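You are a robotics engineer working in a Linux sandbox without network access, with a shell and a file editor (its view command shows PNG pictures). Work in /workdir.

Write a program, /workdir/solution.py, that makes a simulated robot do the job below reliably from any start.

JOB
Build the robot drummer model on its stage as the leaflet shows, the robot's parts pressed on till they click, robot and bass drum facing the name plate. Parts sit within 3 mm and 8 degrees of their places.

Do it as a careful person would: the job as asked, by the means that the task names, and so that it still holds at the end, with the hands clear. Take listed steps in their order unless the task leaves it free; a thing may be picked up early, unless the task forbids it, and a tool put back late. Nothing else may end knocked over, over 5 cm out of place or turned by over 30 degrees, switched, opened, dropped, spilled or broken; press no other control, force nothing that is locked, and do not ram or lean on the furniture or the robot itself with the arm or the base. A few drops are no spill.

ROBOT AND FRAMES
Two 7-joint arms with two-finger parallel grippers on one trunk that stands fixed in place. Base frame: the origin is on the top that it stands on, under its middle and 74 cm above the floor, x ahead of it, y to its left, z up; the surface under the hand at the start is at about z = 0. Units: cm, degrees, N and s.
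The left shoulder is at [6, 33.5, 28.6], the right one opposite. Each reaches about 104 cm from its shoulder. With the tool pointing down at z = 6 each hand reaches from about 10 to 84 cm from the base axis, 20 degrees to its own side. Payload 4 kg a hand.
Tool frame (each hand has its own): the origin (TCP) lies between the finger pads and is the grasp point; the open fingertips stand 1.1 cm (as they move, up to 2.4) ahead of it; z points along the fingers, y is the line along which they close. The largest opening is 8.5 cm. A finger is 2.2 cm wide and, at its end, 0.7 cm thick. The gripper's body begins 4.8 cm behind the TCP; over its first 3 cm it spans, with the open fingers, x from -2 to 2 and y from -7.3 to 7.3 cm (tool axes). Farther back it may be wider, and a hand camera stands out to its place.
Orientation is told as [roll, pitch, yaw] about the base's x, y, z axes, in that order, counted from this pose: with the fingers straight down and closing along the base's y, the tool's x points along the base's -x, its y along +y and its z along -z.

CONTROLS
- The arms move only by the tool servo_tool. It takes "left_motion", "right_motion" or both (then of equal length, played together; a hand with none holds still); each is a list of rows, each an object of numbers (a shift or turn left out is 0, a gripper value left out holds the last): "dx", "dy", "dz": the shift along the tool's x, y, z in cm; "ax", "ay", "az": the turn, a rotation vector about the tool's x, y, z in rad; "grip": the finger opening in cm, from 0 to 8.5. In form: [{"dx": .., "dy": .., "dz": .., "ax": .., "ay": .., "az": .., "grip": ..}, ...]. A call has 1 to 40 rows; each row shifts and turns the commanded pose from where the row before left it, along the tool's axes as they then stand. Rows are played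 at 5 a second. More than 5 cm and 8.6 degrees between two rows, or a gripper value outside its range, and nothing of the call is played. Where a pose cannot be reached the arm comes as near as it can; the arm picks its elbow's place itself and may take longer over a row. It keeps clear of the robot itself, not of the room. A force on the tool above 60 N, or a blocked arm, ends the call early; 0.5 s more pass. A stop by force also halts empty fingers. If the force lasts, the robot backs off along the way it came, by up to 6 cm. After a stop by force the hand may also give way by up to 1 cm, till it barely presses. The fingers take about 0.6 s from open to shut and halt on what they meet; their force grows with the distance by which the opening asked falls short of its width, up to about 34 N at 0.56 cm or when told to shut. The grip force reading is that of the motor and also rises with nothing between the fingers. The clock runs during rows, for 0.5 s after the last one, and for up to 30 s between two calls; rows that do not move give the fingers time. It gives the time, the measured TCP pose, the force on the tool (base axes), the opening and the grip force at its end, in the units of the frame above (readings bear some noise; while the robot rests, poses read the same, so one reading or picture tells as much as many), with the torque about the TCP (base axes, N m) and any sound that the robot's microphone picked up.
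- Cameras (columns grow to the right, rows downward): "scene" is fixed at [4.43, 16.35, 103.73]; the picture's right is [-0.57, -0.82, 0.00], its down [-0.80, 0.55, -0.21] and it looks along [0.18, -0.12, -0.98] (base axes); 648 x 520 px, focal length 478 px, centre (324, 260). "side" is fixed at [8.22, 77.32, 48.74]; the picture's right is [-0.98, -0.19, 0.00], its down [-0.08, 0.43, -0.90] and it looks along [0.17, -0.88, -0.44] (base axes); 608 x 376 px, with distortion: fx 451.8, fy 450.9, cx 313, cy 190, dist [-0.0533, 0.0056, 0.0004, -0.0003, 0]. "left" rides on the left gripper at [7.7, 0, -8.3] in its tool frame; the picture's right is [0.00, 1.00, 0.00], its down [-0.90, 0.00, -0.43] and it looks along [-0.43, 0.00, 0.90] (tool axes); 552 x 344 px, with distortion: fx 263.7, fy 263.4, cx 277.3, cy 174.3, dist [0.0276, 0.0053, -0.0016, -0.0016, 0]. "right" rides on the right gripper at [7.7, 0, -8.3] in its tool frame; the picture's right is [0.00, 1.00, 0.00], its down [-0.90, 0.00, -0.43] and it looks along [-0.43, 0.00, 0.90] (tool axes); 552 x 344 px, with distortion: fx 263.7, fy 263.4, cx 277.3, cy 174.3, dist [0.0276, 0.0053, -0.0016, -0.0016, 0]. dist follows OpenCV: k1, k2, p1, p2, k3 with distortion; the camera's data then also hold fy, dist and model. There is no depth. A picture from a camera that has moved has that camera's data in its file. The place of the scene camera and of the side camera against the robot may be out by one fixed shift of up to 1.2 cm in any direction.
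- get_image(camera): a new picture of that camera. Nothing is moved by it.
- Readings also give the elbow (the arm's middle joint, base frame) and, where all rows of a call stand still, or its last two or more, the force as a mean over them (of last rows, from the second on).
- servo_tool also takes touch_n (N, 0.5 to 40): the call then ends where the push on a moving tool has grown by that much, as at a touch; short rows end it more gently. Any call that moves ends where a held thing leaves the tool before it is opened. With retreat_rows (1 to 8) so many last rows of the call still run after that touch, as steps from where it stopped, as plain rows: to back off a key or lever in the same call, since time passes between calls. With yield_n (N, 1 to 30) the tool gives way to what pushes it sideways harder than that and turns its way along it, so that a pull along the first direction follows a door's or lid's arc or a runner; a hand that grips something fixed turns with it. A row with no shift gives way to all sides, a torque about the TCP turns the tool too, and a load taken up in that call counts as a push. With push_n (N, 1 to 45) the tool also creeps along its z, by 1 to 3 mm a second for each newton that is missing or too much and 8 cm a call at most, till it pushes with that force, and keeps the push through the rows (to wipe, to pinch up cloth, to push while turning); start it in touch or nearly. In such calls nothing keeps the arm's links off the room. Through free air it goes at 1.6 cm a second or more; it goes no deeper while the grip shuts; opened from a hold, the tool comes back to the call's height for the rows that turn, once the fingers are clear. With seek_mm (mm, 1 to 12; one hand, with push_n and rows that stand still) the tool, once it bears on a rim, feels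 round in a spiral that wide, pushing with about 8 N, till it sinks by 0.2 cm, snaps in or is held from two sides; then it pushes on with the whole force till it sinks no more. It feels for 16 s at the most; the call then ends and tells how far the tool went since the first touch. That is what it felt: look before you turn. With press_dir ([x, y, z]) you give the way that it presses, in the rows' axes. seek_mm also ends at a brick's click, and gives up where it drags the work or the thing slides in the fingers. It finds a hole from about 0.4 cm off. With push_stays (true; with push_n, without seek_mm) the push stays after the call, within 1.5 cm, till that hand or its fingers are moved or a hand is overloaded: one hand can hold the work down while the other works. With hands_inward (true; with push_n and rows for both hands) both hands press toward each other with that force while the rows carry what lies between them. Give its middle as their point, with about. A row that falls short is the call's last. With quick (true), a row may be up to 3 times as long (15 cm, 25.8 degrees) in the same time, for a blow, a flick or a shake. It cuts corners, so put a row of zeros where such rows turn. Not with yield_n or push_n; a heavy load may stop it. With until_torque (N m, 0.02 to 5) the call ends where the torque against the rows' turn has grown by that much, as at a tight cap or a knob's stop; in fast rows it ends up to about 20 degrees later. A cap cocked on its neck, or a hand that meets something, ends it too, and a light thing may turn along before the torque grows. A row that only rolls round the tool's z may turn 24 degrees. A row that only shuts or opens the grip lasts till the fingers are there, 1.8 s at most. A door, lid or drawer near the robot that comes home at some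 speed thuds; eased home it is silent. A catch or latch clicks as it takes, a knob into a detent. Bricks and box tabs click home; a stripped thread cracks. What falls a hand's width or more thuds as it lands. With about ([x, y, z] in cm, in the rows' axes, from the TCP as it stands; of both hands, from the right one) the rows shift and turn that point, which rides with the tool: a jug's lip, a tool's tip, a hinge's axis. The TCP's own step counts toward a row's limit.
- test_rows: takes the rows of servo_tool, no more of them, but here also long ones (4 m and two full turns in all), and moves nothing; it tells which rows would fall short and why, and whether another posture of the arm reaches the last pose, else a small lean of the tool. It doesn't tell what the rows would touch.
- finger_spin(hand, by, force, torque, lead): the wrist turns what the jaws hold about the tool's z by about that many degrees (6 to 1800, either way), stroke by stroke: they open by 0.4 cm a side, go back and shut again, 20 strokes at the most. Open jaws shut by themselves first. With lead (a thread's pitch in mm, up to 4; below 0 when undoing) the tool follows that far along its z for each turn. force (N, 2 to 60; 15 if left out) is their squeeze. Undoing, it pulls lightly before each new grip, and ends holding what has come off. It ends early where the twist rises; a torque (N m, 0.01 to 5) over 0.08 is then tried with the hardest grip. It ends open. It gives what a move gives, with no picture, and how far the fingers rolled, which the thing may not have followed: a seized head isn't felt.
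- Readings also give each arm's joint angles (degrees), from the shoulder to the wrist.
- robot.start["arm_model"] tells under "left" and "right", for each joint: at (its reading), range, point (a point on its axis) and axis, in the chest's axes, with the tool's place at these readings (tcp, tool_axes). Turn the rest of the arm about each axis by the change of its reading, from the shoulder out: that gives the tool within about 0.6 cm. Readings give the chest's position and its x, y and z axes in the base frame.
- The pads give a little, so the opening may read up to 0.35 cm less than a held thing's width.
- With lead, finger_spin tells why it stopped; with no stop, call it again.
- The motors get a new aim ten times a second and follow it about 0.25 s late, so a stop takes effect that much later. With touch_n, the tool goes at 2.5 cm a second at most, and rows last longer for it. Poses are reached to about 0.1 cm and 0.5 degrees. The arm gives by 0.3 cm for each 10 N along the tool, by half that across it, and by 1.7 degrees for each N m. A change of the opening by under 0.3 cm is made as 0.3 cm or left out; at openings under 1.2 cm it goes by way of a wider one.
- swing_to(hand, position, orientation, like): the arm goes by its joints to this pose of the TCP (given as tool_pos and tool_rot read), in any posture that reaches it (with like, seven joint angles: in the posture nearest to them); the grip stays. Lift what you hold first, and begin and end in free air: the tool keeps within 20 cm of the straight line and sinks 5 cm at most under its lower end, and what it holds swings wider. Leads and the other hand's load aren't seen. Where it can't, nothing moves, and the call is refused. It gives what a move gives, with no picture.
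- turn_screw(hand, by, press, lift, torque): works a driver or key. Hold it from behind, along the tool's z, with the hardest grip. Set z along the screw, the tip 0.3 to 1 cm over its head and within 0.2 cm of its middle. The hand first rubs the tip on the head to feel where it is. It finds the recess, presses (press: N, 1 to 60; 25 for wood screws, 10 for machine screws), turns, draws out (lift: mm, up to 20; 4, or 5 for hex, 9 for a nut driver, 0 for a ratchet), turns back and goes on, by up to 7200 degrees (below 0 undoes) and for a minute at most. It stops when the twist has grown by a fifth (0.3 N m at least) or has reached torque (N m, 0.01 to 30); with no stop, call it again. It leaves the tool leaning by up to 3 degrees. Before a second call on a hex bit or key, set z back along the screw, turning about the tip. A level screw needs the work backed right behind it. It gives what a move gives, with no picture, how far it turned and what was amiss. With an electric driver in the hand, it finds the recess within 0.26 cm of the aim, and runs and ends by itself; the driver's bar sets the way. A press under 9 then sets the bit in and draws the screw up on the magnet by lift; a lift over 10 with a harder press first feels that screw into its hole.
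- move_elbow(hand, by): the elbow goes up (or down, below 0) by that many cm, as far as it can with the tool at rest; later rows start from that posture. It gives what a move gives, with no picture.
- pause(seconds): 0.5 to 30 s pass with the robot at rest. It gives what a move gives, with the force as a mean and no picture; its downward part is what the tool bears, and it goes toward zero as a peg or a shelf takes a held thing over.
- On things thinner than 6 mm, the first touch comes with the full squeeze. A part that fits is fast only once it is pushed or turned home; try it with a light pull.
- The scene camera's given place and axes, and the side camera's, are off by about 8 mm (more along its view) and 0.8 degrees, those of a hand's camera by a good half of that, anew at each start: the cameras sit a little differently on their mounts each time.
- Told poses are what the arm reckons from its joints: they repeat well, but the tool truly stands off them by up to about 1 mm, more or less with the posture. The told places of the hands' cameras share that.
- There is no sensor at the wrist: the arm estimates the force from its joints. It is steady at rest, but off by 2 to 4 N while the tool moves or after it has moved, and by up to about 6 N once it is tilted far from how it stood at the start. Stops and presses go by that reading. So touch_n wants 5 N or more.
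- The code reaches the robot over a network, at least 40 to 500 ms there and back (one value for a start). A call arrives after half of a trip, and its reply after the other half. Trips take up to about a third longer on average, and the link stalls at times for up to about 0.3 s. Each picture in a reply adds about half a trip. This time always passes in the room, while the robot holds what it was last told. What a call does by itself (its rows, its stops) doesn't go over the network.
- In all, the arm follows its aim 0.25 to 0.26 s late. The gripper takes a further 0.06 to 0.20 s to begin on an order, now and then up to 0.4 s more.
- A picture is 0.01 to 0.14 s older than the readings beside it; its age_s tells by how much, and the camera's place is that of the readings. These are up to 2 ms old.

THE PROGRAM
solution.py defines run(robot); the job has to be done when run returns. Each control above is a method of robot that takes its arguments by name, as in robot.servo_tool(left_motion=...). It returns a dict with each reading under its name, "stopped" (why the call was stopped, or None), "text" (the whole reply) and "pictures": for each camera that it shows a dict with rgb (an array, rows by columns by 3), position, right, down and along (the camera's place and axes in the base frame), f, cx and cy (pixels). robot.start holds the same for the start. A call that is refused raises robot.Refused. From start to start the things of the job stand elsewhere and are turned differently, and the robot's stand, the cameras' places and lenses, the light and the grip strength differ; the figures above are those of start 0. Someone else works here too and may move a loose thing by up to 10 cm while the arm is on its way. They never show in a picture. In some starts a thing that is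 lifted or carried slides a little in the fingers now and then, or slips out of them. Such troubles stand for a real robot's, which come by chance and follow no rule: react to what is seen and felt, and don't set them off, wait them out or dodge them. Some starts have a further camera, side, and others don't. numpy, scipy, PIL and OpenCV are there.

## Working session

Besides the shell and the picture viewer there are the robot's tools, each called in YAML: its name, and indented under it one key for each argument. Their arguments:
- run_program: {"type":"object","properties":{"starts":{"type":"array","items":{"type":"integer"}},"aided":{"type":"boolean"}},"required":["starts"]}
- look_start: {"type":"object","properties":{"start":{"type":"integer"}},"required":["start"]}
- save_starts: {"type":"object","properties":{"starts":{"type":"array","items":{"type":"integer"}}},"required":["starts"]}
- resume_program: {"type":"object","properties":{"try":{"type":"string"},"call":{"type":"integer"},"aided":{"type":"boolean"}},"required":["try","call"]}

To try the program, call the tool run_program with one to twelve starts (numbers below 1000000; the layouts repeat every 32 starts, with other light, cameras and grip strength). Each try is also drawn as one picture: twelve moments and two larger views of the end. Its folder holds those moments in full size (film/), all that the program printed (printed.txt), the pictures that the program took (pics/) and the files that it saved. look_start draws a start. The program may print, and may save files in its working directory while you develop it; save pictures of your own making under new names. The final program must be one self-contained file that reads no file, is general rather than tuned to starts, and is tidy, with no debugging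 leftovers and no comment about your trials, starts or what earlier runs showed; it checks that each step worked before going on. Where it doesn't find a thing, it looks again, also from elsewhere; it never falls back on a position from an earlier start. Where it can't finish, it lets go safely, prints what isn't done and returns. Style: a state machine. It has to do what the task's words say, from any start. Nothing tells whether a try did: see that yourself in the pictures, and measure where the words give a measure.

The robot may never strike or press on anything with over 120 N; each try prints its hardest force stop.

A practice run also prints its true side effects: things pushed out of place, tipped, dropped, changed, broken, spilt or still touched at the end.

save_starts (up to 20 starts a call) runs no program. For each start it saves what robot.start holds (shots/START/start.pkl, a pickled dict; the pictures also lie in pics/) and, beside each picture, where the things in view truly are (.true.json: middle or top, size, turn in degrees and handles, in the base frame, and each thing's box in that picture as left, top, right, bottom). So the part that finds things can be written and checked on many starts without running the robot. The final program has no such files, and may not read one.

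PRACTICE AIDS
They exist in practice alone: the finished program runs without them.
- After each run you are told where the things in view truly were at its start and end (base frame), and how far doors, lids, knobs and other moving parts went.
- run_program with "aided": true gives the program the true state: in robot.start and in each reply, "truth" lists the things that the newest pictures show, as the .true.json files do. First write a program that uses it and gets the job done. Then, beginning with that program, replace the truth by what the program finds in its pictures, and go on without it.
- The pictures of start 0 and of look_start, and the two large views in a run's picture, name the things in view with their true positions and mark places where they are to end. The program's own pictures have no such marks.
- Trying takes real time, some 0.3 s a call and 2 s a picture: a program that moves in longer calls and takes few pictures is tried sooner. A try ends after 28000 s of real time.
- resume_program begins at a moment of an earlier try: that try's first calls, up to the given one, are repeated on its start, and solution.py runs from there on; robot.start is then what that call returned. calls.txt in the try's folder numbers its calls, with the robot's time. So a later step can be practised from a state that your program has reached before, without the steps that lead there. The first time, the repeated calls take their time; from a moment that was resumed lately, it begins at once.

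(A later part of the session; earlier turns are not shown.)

```bash
cd /workdir && cat dev/src/50_scene.py
```

```text
# ---------------------------------------------------------------------------------------------- scene


SEEN = 0.22  # the share of its edges that shows a thing to be there
LIKELY = 6  # the least score with which a part counts as found


def on_table(xs, ys, z, headings):
    places = np.array(list(itertools.product(xs, ys, [z])), float)
    return (pose(places)[:, None] @ turn(Z, np.array(headings))).reshape(-1, 4, 4)


def overlap(part, shape, frame):
    """Whether a shape at this pose takes up the same place as a part."""
    return max(np.mean(part.shape.distance(carry(inverse(part.pose) @ frame, shape.skin[0])) < 0.2),
               np.mean(shape.distance(carry(inverse(frame) @ part.pose, part.shape.skin[0])) < 0.2)) > 0.12


class Scene:
    """Finds the stage, the parts and the room's fittings, and keeps their poses up to date."""

    def __init__(self, cell):
        self.cell, self.random = cell, cell.random
        self.stage = Thing('stage', STAGE)
        self.parts = kit(self.stage)
        self.board = Thing('board', BOARD, berth=0)
        self.leaflet = Thing('leaflet', LEAFLET, berth=0.2)
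        self.furniture = Thing('furniture', FURNITURE, berth=1)
        self.rack = Thing('rack', RACK, shift(48.5), berth=3.2)
        self.trunk = Thing('trunk', TRUNK, EYE, berth=0.5)
        unseen = Shape(block(GREY, (0, 70), (-70, 70), (0, 12.5)),
                       block(GREY, (0, 30), (-36, 36), (-9, 0), place=shift(46) @ LEAFLET_PLANE))
        self.unseen = Thing('what has not been seen yet', unseen, EYE)
        cell.things += [self.board, self.unseen, self.stage, self.leaflet, self.furniture, self.rack, self.trunk, *self.parts]

    def solids(self, skip=()):
        """The shapes and poses of what may hide a part."""
        return self.cell.solids([self.board, self.furniture, self.rack, self.unseen, *skip])

    def sights(self, pictures, skip=()):
        return [Sight(picture, self.solids(skip)) for picture in pictures]

    def tour(self):
        """Pictures of the whole table from all sides, each hand taking its own half."""
        pictures = []
        for hand in self.cell.hands[::-1]:
            for x, y, azimuth, elevation, distance in ((35, 2, 180, 55, 29), (35, 2, 90, 45, 32), (32, 30, 170, 60, 28),
                                                       (30, 30, 80, 62, 29), (19, 27, 0, 58, 29), (38, 31, -80, 55, 29),
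                                                       (18, 6, 10, 58, 29), (35, 0, -60, 70, 27), (45, 15, 150, 62, 28)):
                target = np.array([x, hand.side * y, 2])
                pictures.append(self.cell.look([hand], target, hand.side * azimuth, elevation, distance, [self.unseen]))
        return [picture for picture in pictures if picture]

    def find_room(self, pictures):
        """Finds the stage, calibrates the cameras on it, and then finds the board and the leaflet."""
        sights = self.sights(pictures, [self.stage, self.leaflet])
        mounts = {hand: Guess(EYE, 0.6, 0.6) for hand in self.cell.hands}
        self.find_stage(sights, mounts)
        sights = self.sights(pictures, [self.leaflet])
        starts = on_table(range(24, 44, 2), range(-12, 12, 2), 0, [0])
        board, agreement = find_sheet(sights, [GREEN], (-15.5, 15.5), (-39, 39), shift(z=BOARD_TOP), starts, self.random)
        if agreement < 0.3:
            raise Setback('the board is not to be seen')
        self.board.pose = board
        starts = board @ on_table(range(15, 23), range(-12, 13, 2), 0, [0])
        leaflet, _ = find_sheet(sights, [CREAM, BROWN, BLUE, RED, YELLOW], (0, 20), (-21, 21), LEAFLET_PLANE, starts, self.random)
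        guess = Guess(leaflet, (1, 1, 0.01), (0.02, 0.02, 3))
        settle([(LEAFLET_FACE, guess, EYE)], pictures, self.solids([self.leaflet]), (10, 6, 4, 3))
        self.leaflet.pose = guess.pose
        self.furniture.pose = self.rack.pose = shift(np.clip(guess.pose[0, 3], *board[0, 3] + (16, 22)), board[1, 3])
        self.unseen.pose = None

    def find_stage(self, sights, mounts=None):
        """Finds the stage anywhere on the board, and tells its front by the name plate and the pegs."""
        pictures = [sight.picture for sight in sights]
        starts = on_table(range(20, 50, 3), range(-20, 20, 3), BOARD_TOP, range(0, 180, 22))
        rough, _ = find_sheet(sights, [BROWN], (-11.8, 11.8), (-8.8, 8.8), shift(z=1.6), starts, self.random)
        guess = Guess(rough, (1, 1, 0.01), (0.02, 0.02, 3))
        found, counts = settle([(STAGE_FLOOR, guess, EYE)], pictures, [], (14, 10, 7, 5, 3), mounts)
        if share(found, counts) < 0.35:
            raise Setback('the stage is not to be seen')
        ways = [Guess(frame, (0.1, 0.1, 0.01), (0.02, 0.02, 0.3)) for frame in guess.pose @ turn(Z, [0, 180])]
        marks = [np.prod(settle([(STAGE_MARKS, way, EYE)], pictures, [(STAGE_FLOOR, guess.pose)], (2,), mounts), 0).sum()
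                 for way in ways]
        guess = Guess(ways[np.argmax(marks)].first, (1, 1, 0.01), (0.02, 0.02, 3))
        settle([(STAGE, guess, EYE)], pictures, [], (3, 2, 2), mounts)
        self.move_stage(guess.pose)
        for hand, mount in (mounts or {}).items():
            hand.mount = hand.mount @ mount.pose

    def headroom(self, shape, frames):
        """How far a shape at each pose is above what it could rest on."""
        supports = [thing for thing in (self.board, self.leaflet) if thing.pose is not None]
        gaps = [thing.shape.distance(carry(np.float32(inverse(thing.pose) @ frames), shape.tips)).min(1) for thing in supports]
        gaps.append(STAGE_SLAB.distance(carry(np.float32(inverse(self.stage.pose) @ frames), shape.tips)).min(1))
        return np.min(gaps, 0)

    def score(self, shape, frames, sights, count=260):
        """How well a resting shape at each pose explains the sights."""
        return likeness(shape, frames, sights, count) - 25 * np.maximum(np.abs(self.headroom(shape, frames)) - 0.1, 0)

    def fit(self, kind, seed, sights):
        """The score and the pose with which a kind of part best explains the sights around a seed point."""
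        shape, random, count = kind.shape, self.random, 1500
        leans = np.concatenate([np.tile(EYE, (count // 2, 1, 1)), CUBE_TURNS[random.integers(24, size=count // 2)],
                                pose(rotation=Rotation.random(2 * count, random_state=random).as_matrix())])
        anchors = 0.8 * random.choice(kind.keyed, len(leans)) + 0.2 * kind.keyed.mean(0)
        frames = pose(seed) @ turn(Z, random.uniform(0, 360, len(leans))) @ leans @ pose(-anchors)
        drops = self.headroom(shape, frames)
        frames[:, 2, 3] -= drops
        frames = frames[np.argsort(np.abs(drops) + random.random(len(drops)))[:count]]
        frames = frames[np.argsort(-likeness(shape, frames, sights, 50))[:12]]
        frames, _ = climb(lambda f: self.score(shape, f, sights, 70), frames, shape.centre, 0.6, 20, random)
        twins = frames[0] @ kind.twins
        frames = np.concatenate([frames[:4], twins[np.argsort(-likeness(shape, twins, sights))[:4]]])
        frames, _ = climb(lambda f: self.score(shape, f, sights, 100), frames, shape.centre, 0.4, 12, random)
        frames, scores = climb(lambda f: self.score(shape, f, sights), frames[:2], shape.centre, 0.2, 6, random)
        return scores[0], frames[0]

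    def confirm(self, part, frame, sights):
        """Fits a part's edges from this pose and from its twins, and takes the best if enough of them are there."""
        pictures, results = [sight.picture for sight in sights], []
        twins = frame @ part.kind.twins
        scores = likeness(part.shape, twins, sights)
        for index in np.argsort(-scores)[:6]:
            if results and scores[index] < 0.6 * scores.max():
                break
            guess = part.kind.guess(twins[index], 0.4, 10)
            found, counts = settle([(part.shape, guess, EYE)], pictures, self.solids([part]), (5, 3, 2))
            merit = self.score(part.shape, guess.pose[None], sights)[0] + 0.15 * ((found - 0.3) * counts).sum()
            results.append((merit, guess.pose, share(found, counts)))
        merit, frame, seen = max(results, key=lambda result: result[0])
        is_there = seen > SEEN and merit > LIKELY
        if is_there:
            lead = merit - max((other for other, twin, _ in results if not part.kind.alike(frame, twin)), default=merit / 2)
            part.pose, part.pictures, part.certain = frame, pictures, lead > 16 and len(pictures) > 1
        return is_there

    def find_parts(self, parts, pictures):
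        """Looks for these parts wherever the pictures show something that the known things do not explain."""
        for part in parts:
            part.pose = None
        coloured = [part for part in parts if part.shape is not STAND]
        for batch, by_colour in ((coloured, True), (parts, True), (parts, False)):
            batch = [part for part in batch if part.pose is None and (by_colour or part.shape is STAND)]
            if not batch:
                continue
            sights = self.sights(pictures)
            keys = {part.kind.key for part in batch}
            seeds = blobs(sights, keys, self.cell.solids([self.unseen])) if by_colour else dict.fromkeys(keys, self.poles(sights))
            found = [(*self.fit(kind, seed, facing(sights, seed)), kind, seed)
                     for kind in dict.fromkeys(part.kind for part in batch) for seed in seeds[kind.key]]
            for score, frame, kind, seed in sorted(found, key=lambda entry: -entry[0]):
                part = next((part for part in batch if part.kind is kind and part.pose is None), None)
                if part and score > LIKELY and not any(other.pose is not None and overlap(other, kind.shape, frame) for other in batch):
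                    updated = self.sights([sight.picture for sight in facing(sights, seed)])
                    if self.score(kind.shape, frame[None], updated)[0] > score / 2:
                        self.confirm(part, frame, updated)

    def poles(self, sights):
        """The likeliest places for the middle of a stand that is upright, or leans on the leaflet."""
        upright = on_table(np.arange(0, 58, 0.45), np.arange(-47, 47, 0.45), 0, [0])
        upright[:, 2, 3] -= self.board.shape.distance(carry(inverse(self.board.pose), upright[:, :3, 3] + 2 * Z)) - 2
        tips = carry(self.leaflet.pose @ LEAFLET_PLANE, self.random.uniform((2, -21, 0.3), (13, 21, 0.3), (15000, 3)))
        rises = np.arcsin(np.minimum((tips[:, 2] - 1) / 10.75, 1))
        leaning = pose(tips) @ turn(Z, self.random.uniform(-80, 80, len(tips))) @ turn(Y, 90 - np.degrees(rises)) @ shift(z=-10.75)
        frames = np.concatenate([upright, leaning])
        scores = np.concatenate([likeness(STAND, chunk, sights, 30) for chunk in np.array_split(frames, 12)])
        return apart(carry(frames[np.argsort(-scores)[:300]], 5.5 * Z[None])[:, 0], 8)

    def inspect(self, part):
        """Looks at a part from close by, from as many sides as it takes. Returns whether it is there."""
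        target, pictures = part.centre, []
        front = np.degrees(np.arctan2(-part.pose[1, 1], -part.pose[0, 1]))
        for side in (20, 120, -100, 190, 70):
            pictures += filter(None, [self.cell.look(self.cell.free_hands, target, front + side, 42, 18, [part])])
            if len(pictures) < 2:
                continue
            sights = self.sights(pictures, [part])
            if not (self.confirm(part, part.pose, sights) or self.confirm(part, self.fit(part.kind, target, sights)[1], sights)):
                self.find_parts([part], pictures)
                if part.pose is None:
                    return self.search(part, target, pictures)
                target = part.centre
            if part.certain:
                break
        return len(pictures) > 1

    def search(self, part, spot, pictures=()):
        """Looks for a part all round the spot where it was last. Returns whether it was found."""
        pictures = list(pictures)
        for azimuth in (180, 60, -60):
            pictures += filter(None, [self.cell.look(self.cell.free_hands, spot * (1, 1, 0), azimuth, 62, 30, [part])])
        self.find_parts([part], pictures)
        return part.pose is not None

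    def refine(self, part, pictures):
        """Sharpens a part's pose. Returns whether the last picture shows the part where it was."""
        guess = part.kind.guess(part.pose, 0.3, 6)
        found, counts = settle([(part.shape, guess, EYE)], pictures, self.solids([part]), (7, 4, 3, 2))
        if share(found[0, -1], counts[0, -1]) < SEEN:
            return False
        gap = self.headroom(part.shape, guess.pose[None])[0]
        part.pose = shift(z=-0.6 * gap * (abs(gap) < 0.4)) @ guess.pose
        return True

    def locate_load(self, hand, pictures):
        """Measures how the part sits in the fingers, where it may have slid. Returns whether it was seen."""
        part, sights, results = hand.load, self.sights(pictures, [hand.load]), []
        starts = hand.tool @ from_motion(self.random.normal(size=(8, 6)) * np.linspace(0, (1.2, 0, 1.2, 0, 0.3, 0), 8))
        slid, _ = climb(lambda tools: likeness(part.shape, tools @ hand.hold, sights), starts, (0, 0, 1.5),
                        (0.5, 0.1, 0.5), (2, 14, 2), self.random, rounds=7)
        for frame, favour in ((part.pose, 1.15), (slid[0] @ hand.hold, 1)):
            _, guess, offset = model = hand.model(frame)
            seen = share(*settle([model], pictures, self.solids([part]), (7, 4, 3, 2)))
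            results.append((seen * favour, guess.pose @ offset))
        seen, frame = max(results, key=lambda result: result[0])
        if seen > SEEN:
            part.pose = frame
        return seen > SEEN

    def model(self, part, stage):
        """A part as it is to be fitted, in a hand or on its seat."""
        for hand in self.cell.hands:
            if hand.load is part:
                return hand.model(part.pose)
        return part.shape, part.kind.guess(part.seat, *(0.04, 0.4) if part.done else (0.12, 2), stage, part.pose), EYE

    def measure(self, parts, pictures):
        """Fits the stage and these parts together. Returns whether the stage, and each part, were seen."""
        stage = Guess(self.stage.pose, (0.4, 0.4, 0.03), (0.1, 0.1, 1.5))
        models = [(STAGE, stage, EYE), *(self.model(part, stage) for part in parts)]
        found, counts = settle(models, pictures, self.solids([self.stage, *parts]), (7, 4, 3, 2, 2))
        seen = [share(*row) > SEEN for row in zip(found, counts)]
        if seen[0]:
            self.move_stage(stage.pose)
            for part, (_, guess, offset) in itertools.compress(zip(parts, models[1:]), seen[1:]):
                part.pose = guess.pose @ offset
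        return seen

    def measure_seat(self, part, pictures):
        """Fits the stage, a part and what it stands on. Returns whether the stage and the part were seen."""
        return all(self.measure([part] if part.parent is self.stage else [part, part.parent], pictures)[:2])

    def find_stage_again(self, pictures):
        if not self.measure([], pictures)[0]:
            self.find_stage(self.sights(pictures, [self.stage]))

    def move_stage(self, frame):
        for part in self.parts:
            if part.seated:
                part.pose = frame @ inverse(self.stage.pose) @ part.pose
        self.stage.pose = frame

    def unseat(self, part):
        """Counts a part as loose again, with all that stands on it."""
        part.seated = part.clicked = part.done = part.certain = False
        for child in self.parts:
            if child.parent is part and child.seated:
                self.unseat(child)

    def watch(self, hand):
        """Brings the other hand's camera to where it sees the held part and its peg across the view of this hand's own."""
        part = hand.load
        hovering, target = shift(z=1.2) @ part.seat, part.seat[:3, 3] + Z
        tool = hovering @ inverse(hand.hold)
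        bearings = np.array(list(itertools.product(range(0, 360, 15), (20, 32, 45, 60), (16, 20, 25, 31))))
        eyes = target + bearings[:, 2:] * directions(bearings)
        solids = [*self.solids([part]), (gripper(hand.width), tool)]
        hidden = [blocked(point, eyes, solids, 0) for point in (target, target, *carry(hovering, part.shape.skin[0][:14]))]
        across = angle(directions(bearings), unit((tool @ hand.camera)[:3, 3] - target))
        costs = 8 * np.mean(hidden, 0) + ((across - 90) / 30) ** 2 + bearings[:, 1:] @ (0.04, 0.25)
        costs += part.tries * self.random.random(len(costs))
        self.cell.aim_camera([hand.other], target, bearings, costs)

    def round_stage(self, elevation, distance):
        """Pictures of the stage from three sides."""
        skip = [self.stage, *(part for part in self.parts if part.seated)]
        views = [self.cell.look(self.cell.free_hands, self.stage.centre + 4 * Z, azimuth, elevation, distance, skip)
                 for azimuth in (-95, 180, 95)]
        return [picture for picture in views if picture]
```

run_program:
  starts: [11,21,9,24,13,25]

```text
start 11: the program ran to its end; ended at 1548 s after 739 calls; force stops 0; side effects: none; picture: runs/024_start11/film.png
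truly, at the start (base frame, cm): model stage middle [32.3, -2.5, 2.2], turned -90.0 degrees; model bass drum middle [37.8, 17.5, 5.3], turned -90.0 degrees; small model tom middle [17.5, 23.8, 2.3], turned 144.0 degrees; large model tom middle [17.1, 34.3, 2.7], turned 58.0 degrees; model floor tom middle [38.3, 30.0, 3.5], turned -90.0 degrees; model snare drum middle [17.9, 4.8, 3.4], turned 159.0 degrees; model cymbal stand middle [28.3, 14.5, 6.3], turned -90.0 degrees; large model cymbal middle [0.2, 10.6, 0.8], turned -44.0 degrees; model cymbal stand middle [49.0, -16.5, 4.8], turned 30.0 degrees; small model cymbal middle [15.9, -6.3, 1.7], turned 20.0 degrees; seated robot legs middle [38.3, -35.5, 3.7], turned -90.0 degrees; robot torso middle [38.8, -27.0, 3.6], turned -90.0 degrees; robot arm middle [13.4, -25.2, 1.5], turned -118.0 degrees; robot arm middle [19.9, -42.0, 1.0], turned -91.0 degrees; robot head middle [23.3, -36.5, 2.2], turned -90.0 degrees; drummer leaflet middle [58.2, -2.5, 13.3], turned -90.0 degrees
truly, at the end (base frame, cm): model stage middle [32.4, -2.5, 2.2], turned -90.0 degrees; model bass drum middle [27.2, -2.5, 6.9], turned -90.0 degrees; small model tom middle [27.2, -5.1, 11.7], turned 127.0 degrees; large model tom middle [27.2, 0.1, 12.1], turned 76.0 degrees; model floor tom middle [35.2, 4.1, 5.1], turned 151.0 degrees; model snare drum middle [35.2, -9.1, 5.0], turned 78.0 degrees; model cymbal stand middle [27.2, 7.3, 7.9], turned -130.0 degrees; large model cymbal middle [27.2, 7.3, 13.1], turned -105.0 degrees; model cymbal stand middle [27.2, -12.3, 7.9], turned 163.0 degrees; small model cymbal middle [27.3, -12.3, 13.1], turned 20.0 degrees; seated robot legs middle [36.8, -2.5, 5.3], turned -90.0 degrees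; robot torso middle [38.2, -2.5, 9.8], turned -90.0 degrees; robot arm middle [35.6, 0.7, 11.0], turned -90.0 degrees; robot arm middle [35.6, -5.7, 11.0], turned -90.0 degrees; robot head middle [38.2, -2.5, 12.8], turned -91.0 degrees; teal band t-shirt middle [32.8, 56.9, 3.6], its own corners (two of the hem, then the upper outer ends) [[32.3, 64.8, 0.5], [33.1, 57.6, 0.5], [22.9, 52.0, 0.5], [40.4, 62.4, 0.5]], the middle of its top edge [30.4, 48.5, 0.9], 21% lying open
truly, parts that move: cooler cool button slides from 0 (shut) to 1 (open) mm: -0 at the start, -0 to -0 on the way, -0 at the end
SEAT, bass drum: it does not go onto its peg
LINE_UP, large cymbal's stand: its seat is not where it was
PICK, small cymbal's stand: it is not where it was
The drummer is built.
clock 1548 setbacks 3

start 21: the program ran to its end; ended at 1125 s after 550 calls; force stops 0; side effects: none; picture: runs/024_start21/film.png
truly, at the start (base frame, cm): model stage middle [37.3, -7.5, 2.2], turned -90.0 degrees; model bass drum middle [42.8, 12.5, 5.3], turned -90.0 degrees; small model tom middle [24.5, -8.0, 2.3], turned -124.0 degrees; large model tom middle [19.1, 26.8, 2.7], turned 175.0 degrees; model floor tom middle [43.3, 25.0, 3.5], turned -90.0 degrees; model snare drum middle [7.9, 8.7, 2.5], turned -119.0 degrees; model cymbal stand middle [33.3, 9.5, 6.3], turned -90.0 degrees; large model cymbal middle [20.2, 2.3, 1.7], turned 155.0 degrees; model cymbal stand middle [52.5, -24.8, 5.4], turned 3.0 degrees; small model cymbal middle [17.1, -15.0, 1.3], turned -50.0 degrees; seated robot legs middle [43.4, -40.5, 3.7], turned -90.0 degrees; robot torso middle [43.8, -32.0, 3.6], turned -90.0 degrees; robot arm middle [15.4, -34.3, 0.6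], turned 151.0 degrees; robot arm middle [20.4, -26.6, 1.5], turned -168.0 degrees; robot head middle [28.3, -41.5, 2.2], turned -90.0 degrees; drummer leaflet middle [63.5, -0.2, 13.3], turned -89.0 degrees
truly, at the end (base frame, cm): model stage middle [37.4, -7.5, 2.2], turned -90.0 degrees; model bass drum middle [32.2, -7.5, 6.9], turned -91.0 degrees; small model tom middle [32.1, -10.1, 11.7], turned 176.0 degrees; large model tom middle [32.2, -4.9, 12.1], turned -126.0 degrees; model floor tom middle [40.2, -0.9, 5.1], turned 10.0 degrees; model snare drum middle [40.2, -14.1, 5.0], turned -139.0 degrees; model cymbal stand middle [32.2, 2.3, 7.9], turned -30.0 degrees; large model cymbal middle [32.2, 2.3, 13.1], turned 175.0 degrees; model cymbal stand middle [32.2, -17.3, 7.9], turned -17.0 degrees; small model cymbal middle [32.2, -17.3, 13.1], turned -110.0 degrees; seated robot legs middle [41.7, -7.5, 5.3], turned -90.0 degrees; robot torso middle [43.2, -7.5, 9.8], turned -90.0 degrees; robot arm middle [40.6, -10.7, 11.0], turned -90.0 degrees; robot arm middle [40.6, -4.3, 11.0], turned -90.0 degrees; robot head middle [43.2, -7.5, 12.8], turned -90.0 degrees; teal band t-shirt middle [37.7, 51.9, 3.6], its own corners (two of the hem, then the upper outer ends) [[37.3, 59.8, 0.5], [38.1, 52.6, 0.5], [27.9, 47.0, 0.5], [45.4, 57.4, 0.5]], the middle of its top edge [35.4, 43.5, 0.9], 21% lying open
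truly, parts that move: cooler swing button slides from 0 (shut) to 1 (open) mm: -0 at the start, -0 to -0 on the way, -0 at the end; cooler cool button slides from 0 (shut) to 1 (open) mm: -0 at the start, -0 to -0 on the way, -0 at the end
The drummer is built.
clock 1124 setbacks 0

start 9: the program ran to its end; ended at 1939 s after 928 calls; force stops 0; side effects: none; picture: runs/024_start9/film.png
truly, at the start (base frame, cm): model stage middle [33.9, -1.5, 2.2], turned -91.0 degrees; model bass drum middle [39.7, 18.4, 5.3], turned -91.0 degrees; small model tom middle [4.7, 11.9, 1.4], turned 165.0 degrees; large model tom middle [17.5, 35.4, 2.7], turned 21.0 degrees; model floor tom middle [40.4, 30.9, 3.5], turned -91.0 degrees; model snare drum middle [17.4, 24.4, 3.4], turned -15.0 degrees; model cymbal stand middle [30.1, 15.6, 6.3], turned -91.0 degrees; large model cymbal middle [18.6, 14.5, 1.7], turned -132.0 degrees; model cymbal stand middle [36.1, -17.6, 6.3], turned -105.0 degrees; small model cymbal middle [17.7, -2.2, 1.7], turned -58.0 degrees; seated robot legs middle [39.5, -34.6, 3.7], turned -91.0 degrees; robot torso middle [40.1, -26.1, 3.6], turned -91.0 degrees; robot arm middle [24.7, -42.0, 0.6], turned 3.0 degrees; robot arm middle [18.8, -26.2, 1.5], turned 162.0 degrees; robot head middle [20.2, -36.5, 2.2], turned 56.0 degrees; drummer leaflet middle [58.2, -2.5, 13.3], turned -90.0 degrees
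truly, at the end (base frame, cm): model stage middle [33.9, -1.5, 2.2], turned -91.0 degrees; model bass drum middle [28.7, -1.5, 6.9], turned -90.0 degrees; small model tom middle [28.8, -4.0, 11.7], turned 106.0 degrees; large model tom middle [28.7, 1.2, 12.1], turned 41.0 degrees; model floor tom middle [36.8, 5.0, 5.1], turned -31.0 degrees; model snare drum middle [36.6, -8.2, 5.0], turned -95.0 degrees; model cymbal stand middle [28.9, 8.3, 7.9], turned -131.0 degrees; large model cymbal middle [28.9, 8.3, 13.1], turned -92.0 degrees; model cymbal stand middle [28.6, -11.3, 7.9], turned -126.0 degrees; small model cymbal middle [28.6, -11.3, 13.1], turned -79.0 degrees; seated robot legs middle [38.3, -1.6, 5.3], turned -91.0 degrees; robot torso middle [39.7, -1.6, 9.8], turned -91.0 degrees; robot arm middle [24.7, -42.0, 0.6], turned 3.0 degrees; robot arm middle [37.2, 1.6, 11.0], turned -91.0 degrees; robot head middle [39.7, -1.6, 12.8], turned -91.0 degrees; teal band t-shirt middle [32.8, 56.9, 3.6], its own corners (two of the hem, then the upper outer ends) [[32.3, 64.8, 0.5], [33.1, 57.6, 0.5], [22.9, 52.0, 0.5], [40.4, 62.4, 0.5]], the middle of its top edge [30.4, 48.5, 0.9], 21% lying open
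truly, parts that move: cooler swing button slides from 0 (shut) to 1 (open) mm: -0 at the start, -0 to -0 on the way, -0 at the end; seventh cooler louvre turns from 0 (shut) to 35 (open) degrees: 0 at the start, 0 to 0 on the way, 0 at the end; cooler cool button slides from 0 (shut) to 1 (open) mm: -0 at the start, -0 to -0 on the way, -0 at the end; cooler speed button slides from 0 (shut) to 1 (open) mm: -0 at the start, -0 to -0 on the way, -0 at the end
PICK, left arm: the fingers met something on the way
PICK, left arm: the fingers met something on the way
PICK, left arm: the fingers met something on the way
PICK, left arm: the fingers met something on the way
PICK, left arm: the fingers met something on the way
PICK, left arm: the fingers met something on the way
PICK, left arm: the fingers met something on the way
PICK, left arm: the fingers met something on the way
PICK, left arm: the fingers met something on the way
PICK, left arm: the fingers met something on the way
PICK, left arm: the fingers met something on the way
PICK, left arm: the fingers met something on the way
CARRY, small cymbal's stand: the left arm fell short of its path
Not done: left arm
clock 1939 setbacks 13

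start 24: the program ran to its end; ended at 1056 s after 508 calls; force stops 0; side effects: none; picture: runs/024_start24/film.png
truly, at the start (base frame, cm): model stage middle [36.8, 2.6, 2.2], turned -89.0 degrees; model bass drum middle [41.9, 22.7, 5.3], turned -89.0 degrees; small model tom middle [9.1, 23.4, 1.4], turned -7.0 degrees; large model tom middle [19.9, 38.0, 2.7], turned -24.0 degrees; model floor tom middle [42.1, 35.3, 3.5], turned -89.0 degrees; model snare drum middle [8.0, 14.7, 2.5], turned -107.0 degrees; model cymbal stand middle [32.4, 19.5, 6.3], turned -89.0 degrees; large model cymbal middle [18.4, 9.5, 1.7], turned 115.0 degrees; model cymbal stand middle [45.1, -14.2, 6.3], turned -89.0 degrees; small model cymbal middle [20.4, -2.6, 1.7], turned 136.0 degrees; seated robot legs middle [43.5, -30.2, 3.7], turned -89.0 degrees; robot torso middle [43.8, -21.7, 3.6], turned -89.0 degrees; robot arm middle [28.1, -16.5, 2.4], turned -89.0 degrees; robot arm middle [20.6, -19.8, 1.5], turned 82.0 degrees; robot head middle [24.8, -33.1, 2.2], turned -83.0 degrees; drummer leaflet middle [62.1, -0.3, 13.3], turned -90.0 degrees
truly, at the end (base frame, cm): model stage middle [36.8, 2.6, 2.2], turned -89.0 degrees; model bass drum middle [31.7, 2.5, 6.9], turned -91.0 degrees; small model tom middle [31.6, -0.1, 11.7], turned -26.0 degrees; large model tom middle [31.7, 5.1, 12.1], turned -3.0 degrees; model floor tom middle [39.5, 9.3, 5.1], turned -88.0 degrees; model snare drum middle [39.8, -3.9, 5.0], turned 175.0 degrees; model cymbal stand middle [31.5, 12.3, 7.9], turned -109.0 degrees; large model cymbal middle [31.5, 12.3, 13.1], turned 134.0 degrees; model cymbal stand middle [31.9, -7.3, 7.9], turned -89.0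 degrees; small model cymbal middle [31.9, -7.3, 13.1], turned 76.0 degrees; seated robot legs middle [41.2, 2.7, 5.3], turned -89.0 degrees; robot torso middle [42.6, 2.8, 9.8], turned -89.0 degrees; robot arm middle [40.0, 5.9, 11.0], turned -89.0 degrees; robot arm middle [40.1, -0.5, 11.0], turned -89.0 degrees; robot head middle [42.6, 2.8, 12.8], turned -89.0 degrees; cooler swing button middle [42.7, -61.9, 2.0], slid to -0.0 (shut 0.0, open 0.1)
truly, parts that move: cooler swing button slides from 0 (shut) to 1 (open) mm: -0 at the start, -0 to -0 on the way, -0 at the end
PICK, snare drum: it is not where it was
The drummer is built.
clock 1056 setbacks 1

start 13: the program ran to its end; ended at 1278 s after 544 calls; force stops 0; side effects: none; picture: runs/024_start13/film.png
truly, at the start (base frame, cm): model stage middle [37.3, -2.5, 2.2], turned -90.0 degrees; model bass drum middle [42.8, 17.5, 5.3], turned -90.0 degrees; small model tom middle [14.7, 14.4, 1.4], turned -116.0 degrees; large model tom middle [14.7, 40.1, 2.0], turned -132.0 degrees; model floor tom middle [43.3, 30.0, 3.5], turned -90.0 degrees; model snare drum middle [33.3, 23.5, 3.4], turned -90.0 degrees; model cymbal stand middle [33.3, 14.5, 6.3], turned -90.0 degrees; large model cymbal middle [6.1, 20.4, 0.8], turned -13.0 degrees; model cymbal stand middle [53.9, -18.6, 4.8], turned 10.0 degrees; small model cymbal middle [19.4, -8.6, 1.7], turned 46.0 degrees; seated robot legs middle [43.3, -35.5, 3.7], turned -90.0 degrees; robot torso middle [43.8, -27.0, 3.6], turned -90.0 degrees; robot arm middle [28.2, -21.5, 2.4], turned -90.0 degrees; robot arm middle [28.2, -29.0, 2.4], turned -90.0 degrees; robot head middle [20.8, -23.4, 2.2], turned -103.0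 degrees; green project board middle [34.3, -2.5, 0.5], turned -90.0 degrees
truly, at the end (base frame, cm): model stage middle [37.5, -2.5, 2.2], turned -90.0 degrees; model bass drum middle [32.3, -2.5, 6.9], turned -91.0 degrees; small model tom middle [32.2, -5.1, 11.7], turned 144.0 degrees; large model tom middle [32.3, 0.1, 12.1], turned -84.0 degrees; model floor tom middle [40.3, 4.2, 5.1], turned 50.0 degrees; model snare drum middle [40.3, -9.1, 5.0], turned 151.0 degrees; model cymbal stand middle [32.2, 7.3, 7.9], turned -30.0 degrees; large model cymbal middle [32.2, 7.4, 13.1], turned -53.0 degrees; model cymbal stand middle [32.3, -12.3, 7.9], turned -173.0 degrees; small model cymbal middle [32.4, -12.3, 13.1], turned 25.0 degrees; seated robot legs middle [41.8, -2.5, 5.3], turned -90.0 degrees; robot torso middle [43.3, -2.4, 9.8], turned -90.0 degrees; robot arm middle [40.7, 0.7, 11.0], turned -90.0 degrees; robot arm middle [40.7, -5.6, 11.0], turned -90.0 degrees; robot head middle [43.3, -2.4, 12.8], turned -91.0 degrees; teal band t-shirt middle [37.8, 56.9, 3.6], its own corners (two of the hem, then the upper outer ends) [[37.3, 64.8, 0.5], [38.1, 57.6, 0.5], [27.9, 52.0, 0.5], [45.4, 62.4, 0.5]], the middle of its top edge [35.4, 48.5, 0.9], 21% lying open
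truly, parts that move: cooler swing button slides from 0 (shut) to 1 (open) mm: -0 at the start, -0 to -0 on the way, -0 at the end
The drummer is built.
clock 1278 setbacks 0

start 25: the program ran to its end; ended at 1260 s after 575 calls; force stops 0; side effects: none; picture: runs/024_start25/film.png
truly, at the start (base frame, cm): model stage middle [37.3, 2.5, 2.2], turned -90.0 degrees; model bass drum middle [42.8, 22.5, 5.3], turned -90.0 degrees; small model tom middle [21.0, 15.0, 2.3], turned 56.0 degrees; large model tom middle [24.8, 35.5, 2.7], turned -90.0 degrees; model floor tom middle [43.3, 35.0, 3.5], turned -90.0 degrees; model snare drum middle [15.8, 25.4, 1.9], turned 79.0 degrees; model cymbal stand middle [33.3, 19.5, 6.3], turned -90.0 degrees; large model cymbal middle [10.1, 14.1, 0.8], turned -113.0 degrees; model cymbal stand middle [53.8, -1.3, 4.7], turned -168.0 degrees; small model cymbal middle [19.2, -7.9, 1.7], turned 120.0 degrees; seated robot legs middle [43.3, -30.5, 3.7], turned -90.0 degrees; robot torso middle [43.8, -22.0, 3.6], turned -90.0 degrees; robot arm middle [23.9, -20.6, 1.5], turned 94.0 degrees; robot arm middle [15.9, -20.8, 0.6], turned -52.0 degrees; robot head middle [28.3, -31.5, 2.2], turned -90.0 degrees; drummer leaflet middle [63.2, 2.5, 13.3], turned -90.0 degrees
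truly, at the end (base frame, cm): model stage middle [37.4, 2.5, 2.2], turned -90.0 degrees; model bass drum middle [32.2, 2.5, 6.9], turned -90.0 degrees; small model tom middle [32.2, -0.1, 11.7], turned 16.0 degrees; large model tom middle [32.2, 5.1, 12.1], turned -89.0 degrees; model floor tom middle [40.2, 9.1, 5.1], turned -70.0 degrees; model snare drum middle [40.2, -4.1, 5.0], turned 52.0 degrees; model cymbal stand middle [32.2, 12.3, 7.9], turned -130.0 degrees; large model cymbal middle [32.2, 12.3, 13.1], turned -33.0 degrees; model cymbal stand middle [32.2, -7.3, 7.9], turned -1.0 degrees; small model cymbal middle [32.2, -7.2, 13.1], turned 81.0 degrees; seated robot legs middle [41.7, 2.5, 5.3], turned -90.0 degrees; robot torso middle [43.2, 2.5, 9.8], turned -91.0 degrees; robot arm middle [40.6, 5.8, 11.0], turned -91.0 degrees; robot arm middle [40.5, -0.6, 11.0], turned -91.0 degrees; robot head middle [43.2, 2.5, 12.8], turned -91.0 degrees; cooler swing button middle [42.7, -61.9, 2.0], slid to -0.0 (shut 0.0, open 0.1)
truly, parts that move: cooler cool button slides from 0 (shut) to 1 (open) mm: -0 at the start, -0 to -0 on the way, -0 at the end; cooler swing button slides from 0 (shut) to 1 (open) mm: -0 at the start, -0 to -0 on the way, -0 at the end
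LINE_UP, small cymbal's stand: its seat is not where it was
LINE_UP, small cymbal's stand: its seat is not where it was
LINE_UP, small cymbal's stand: its seat is not where it was
The drummer is built.
clock 1260 setbacks 3
```

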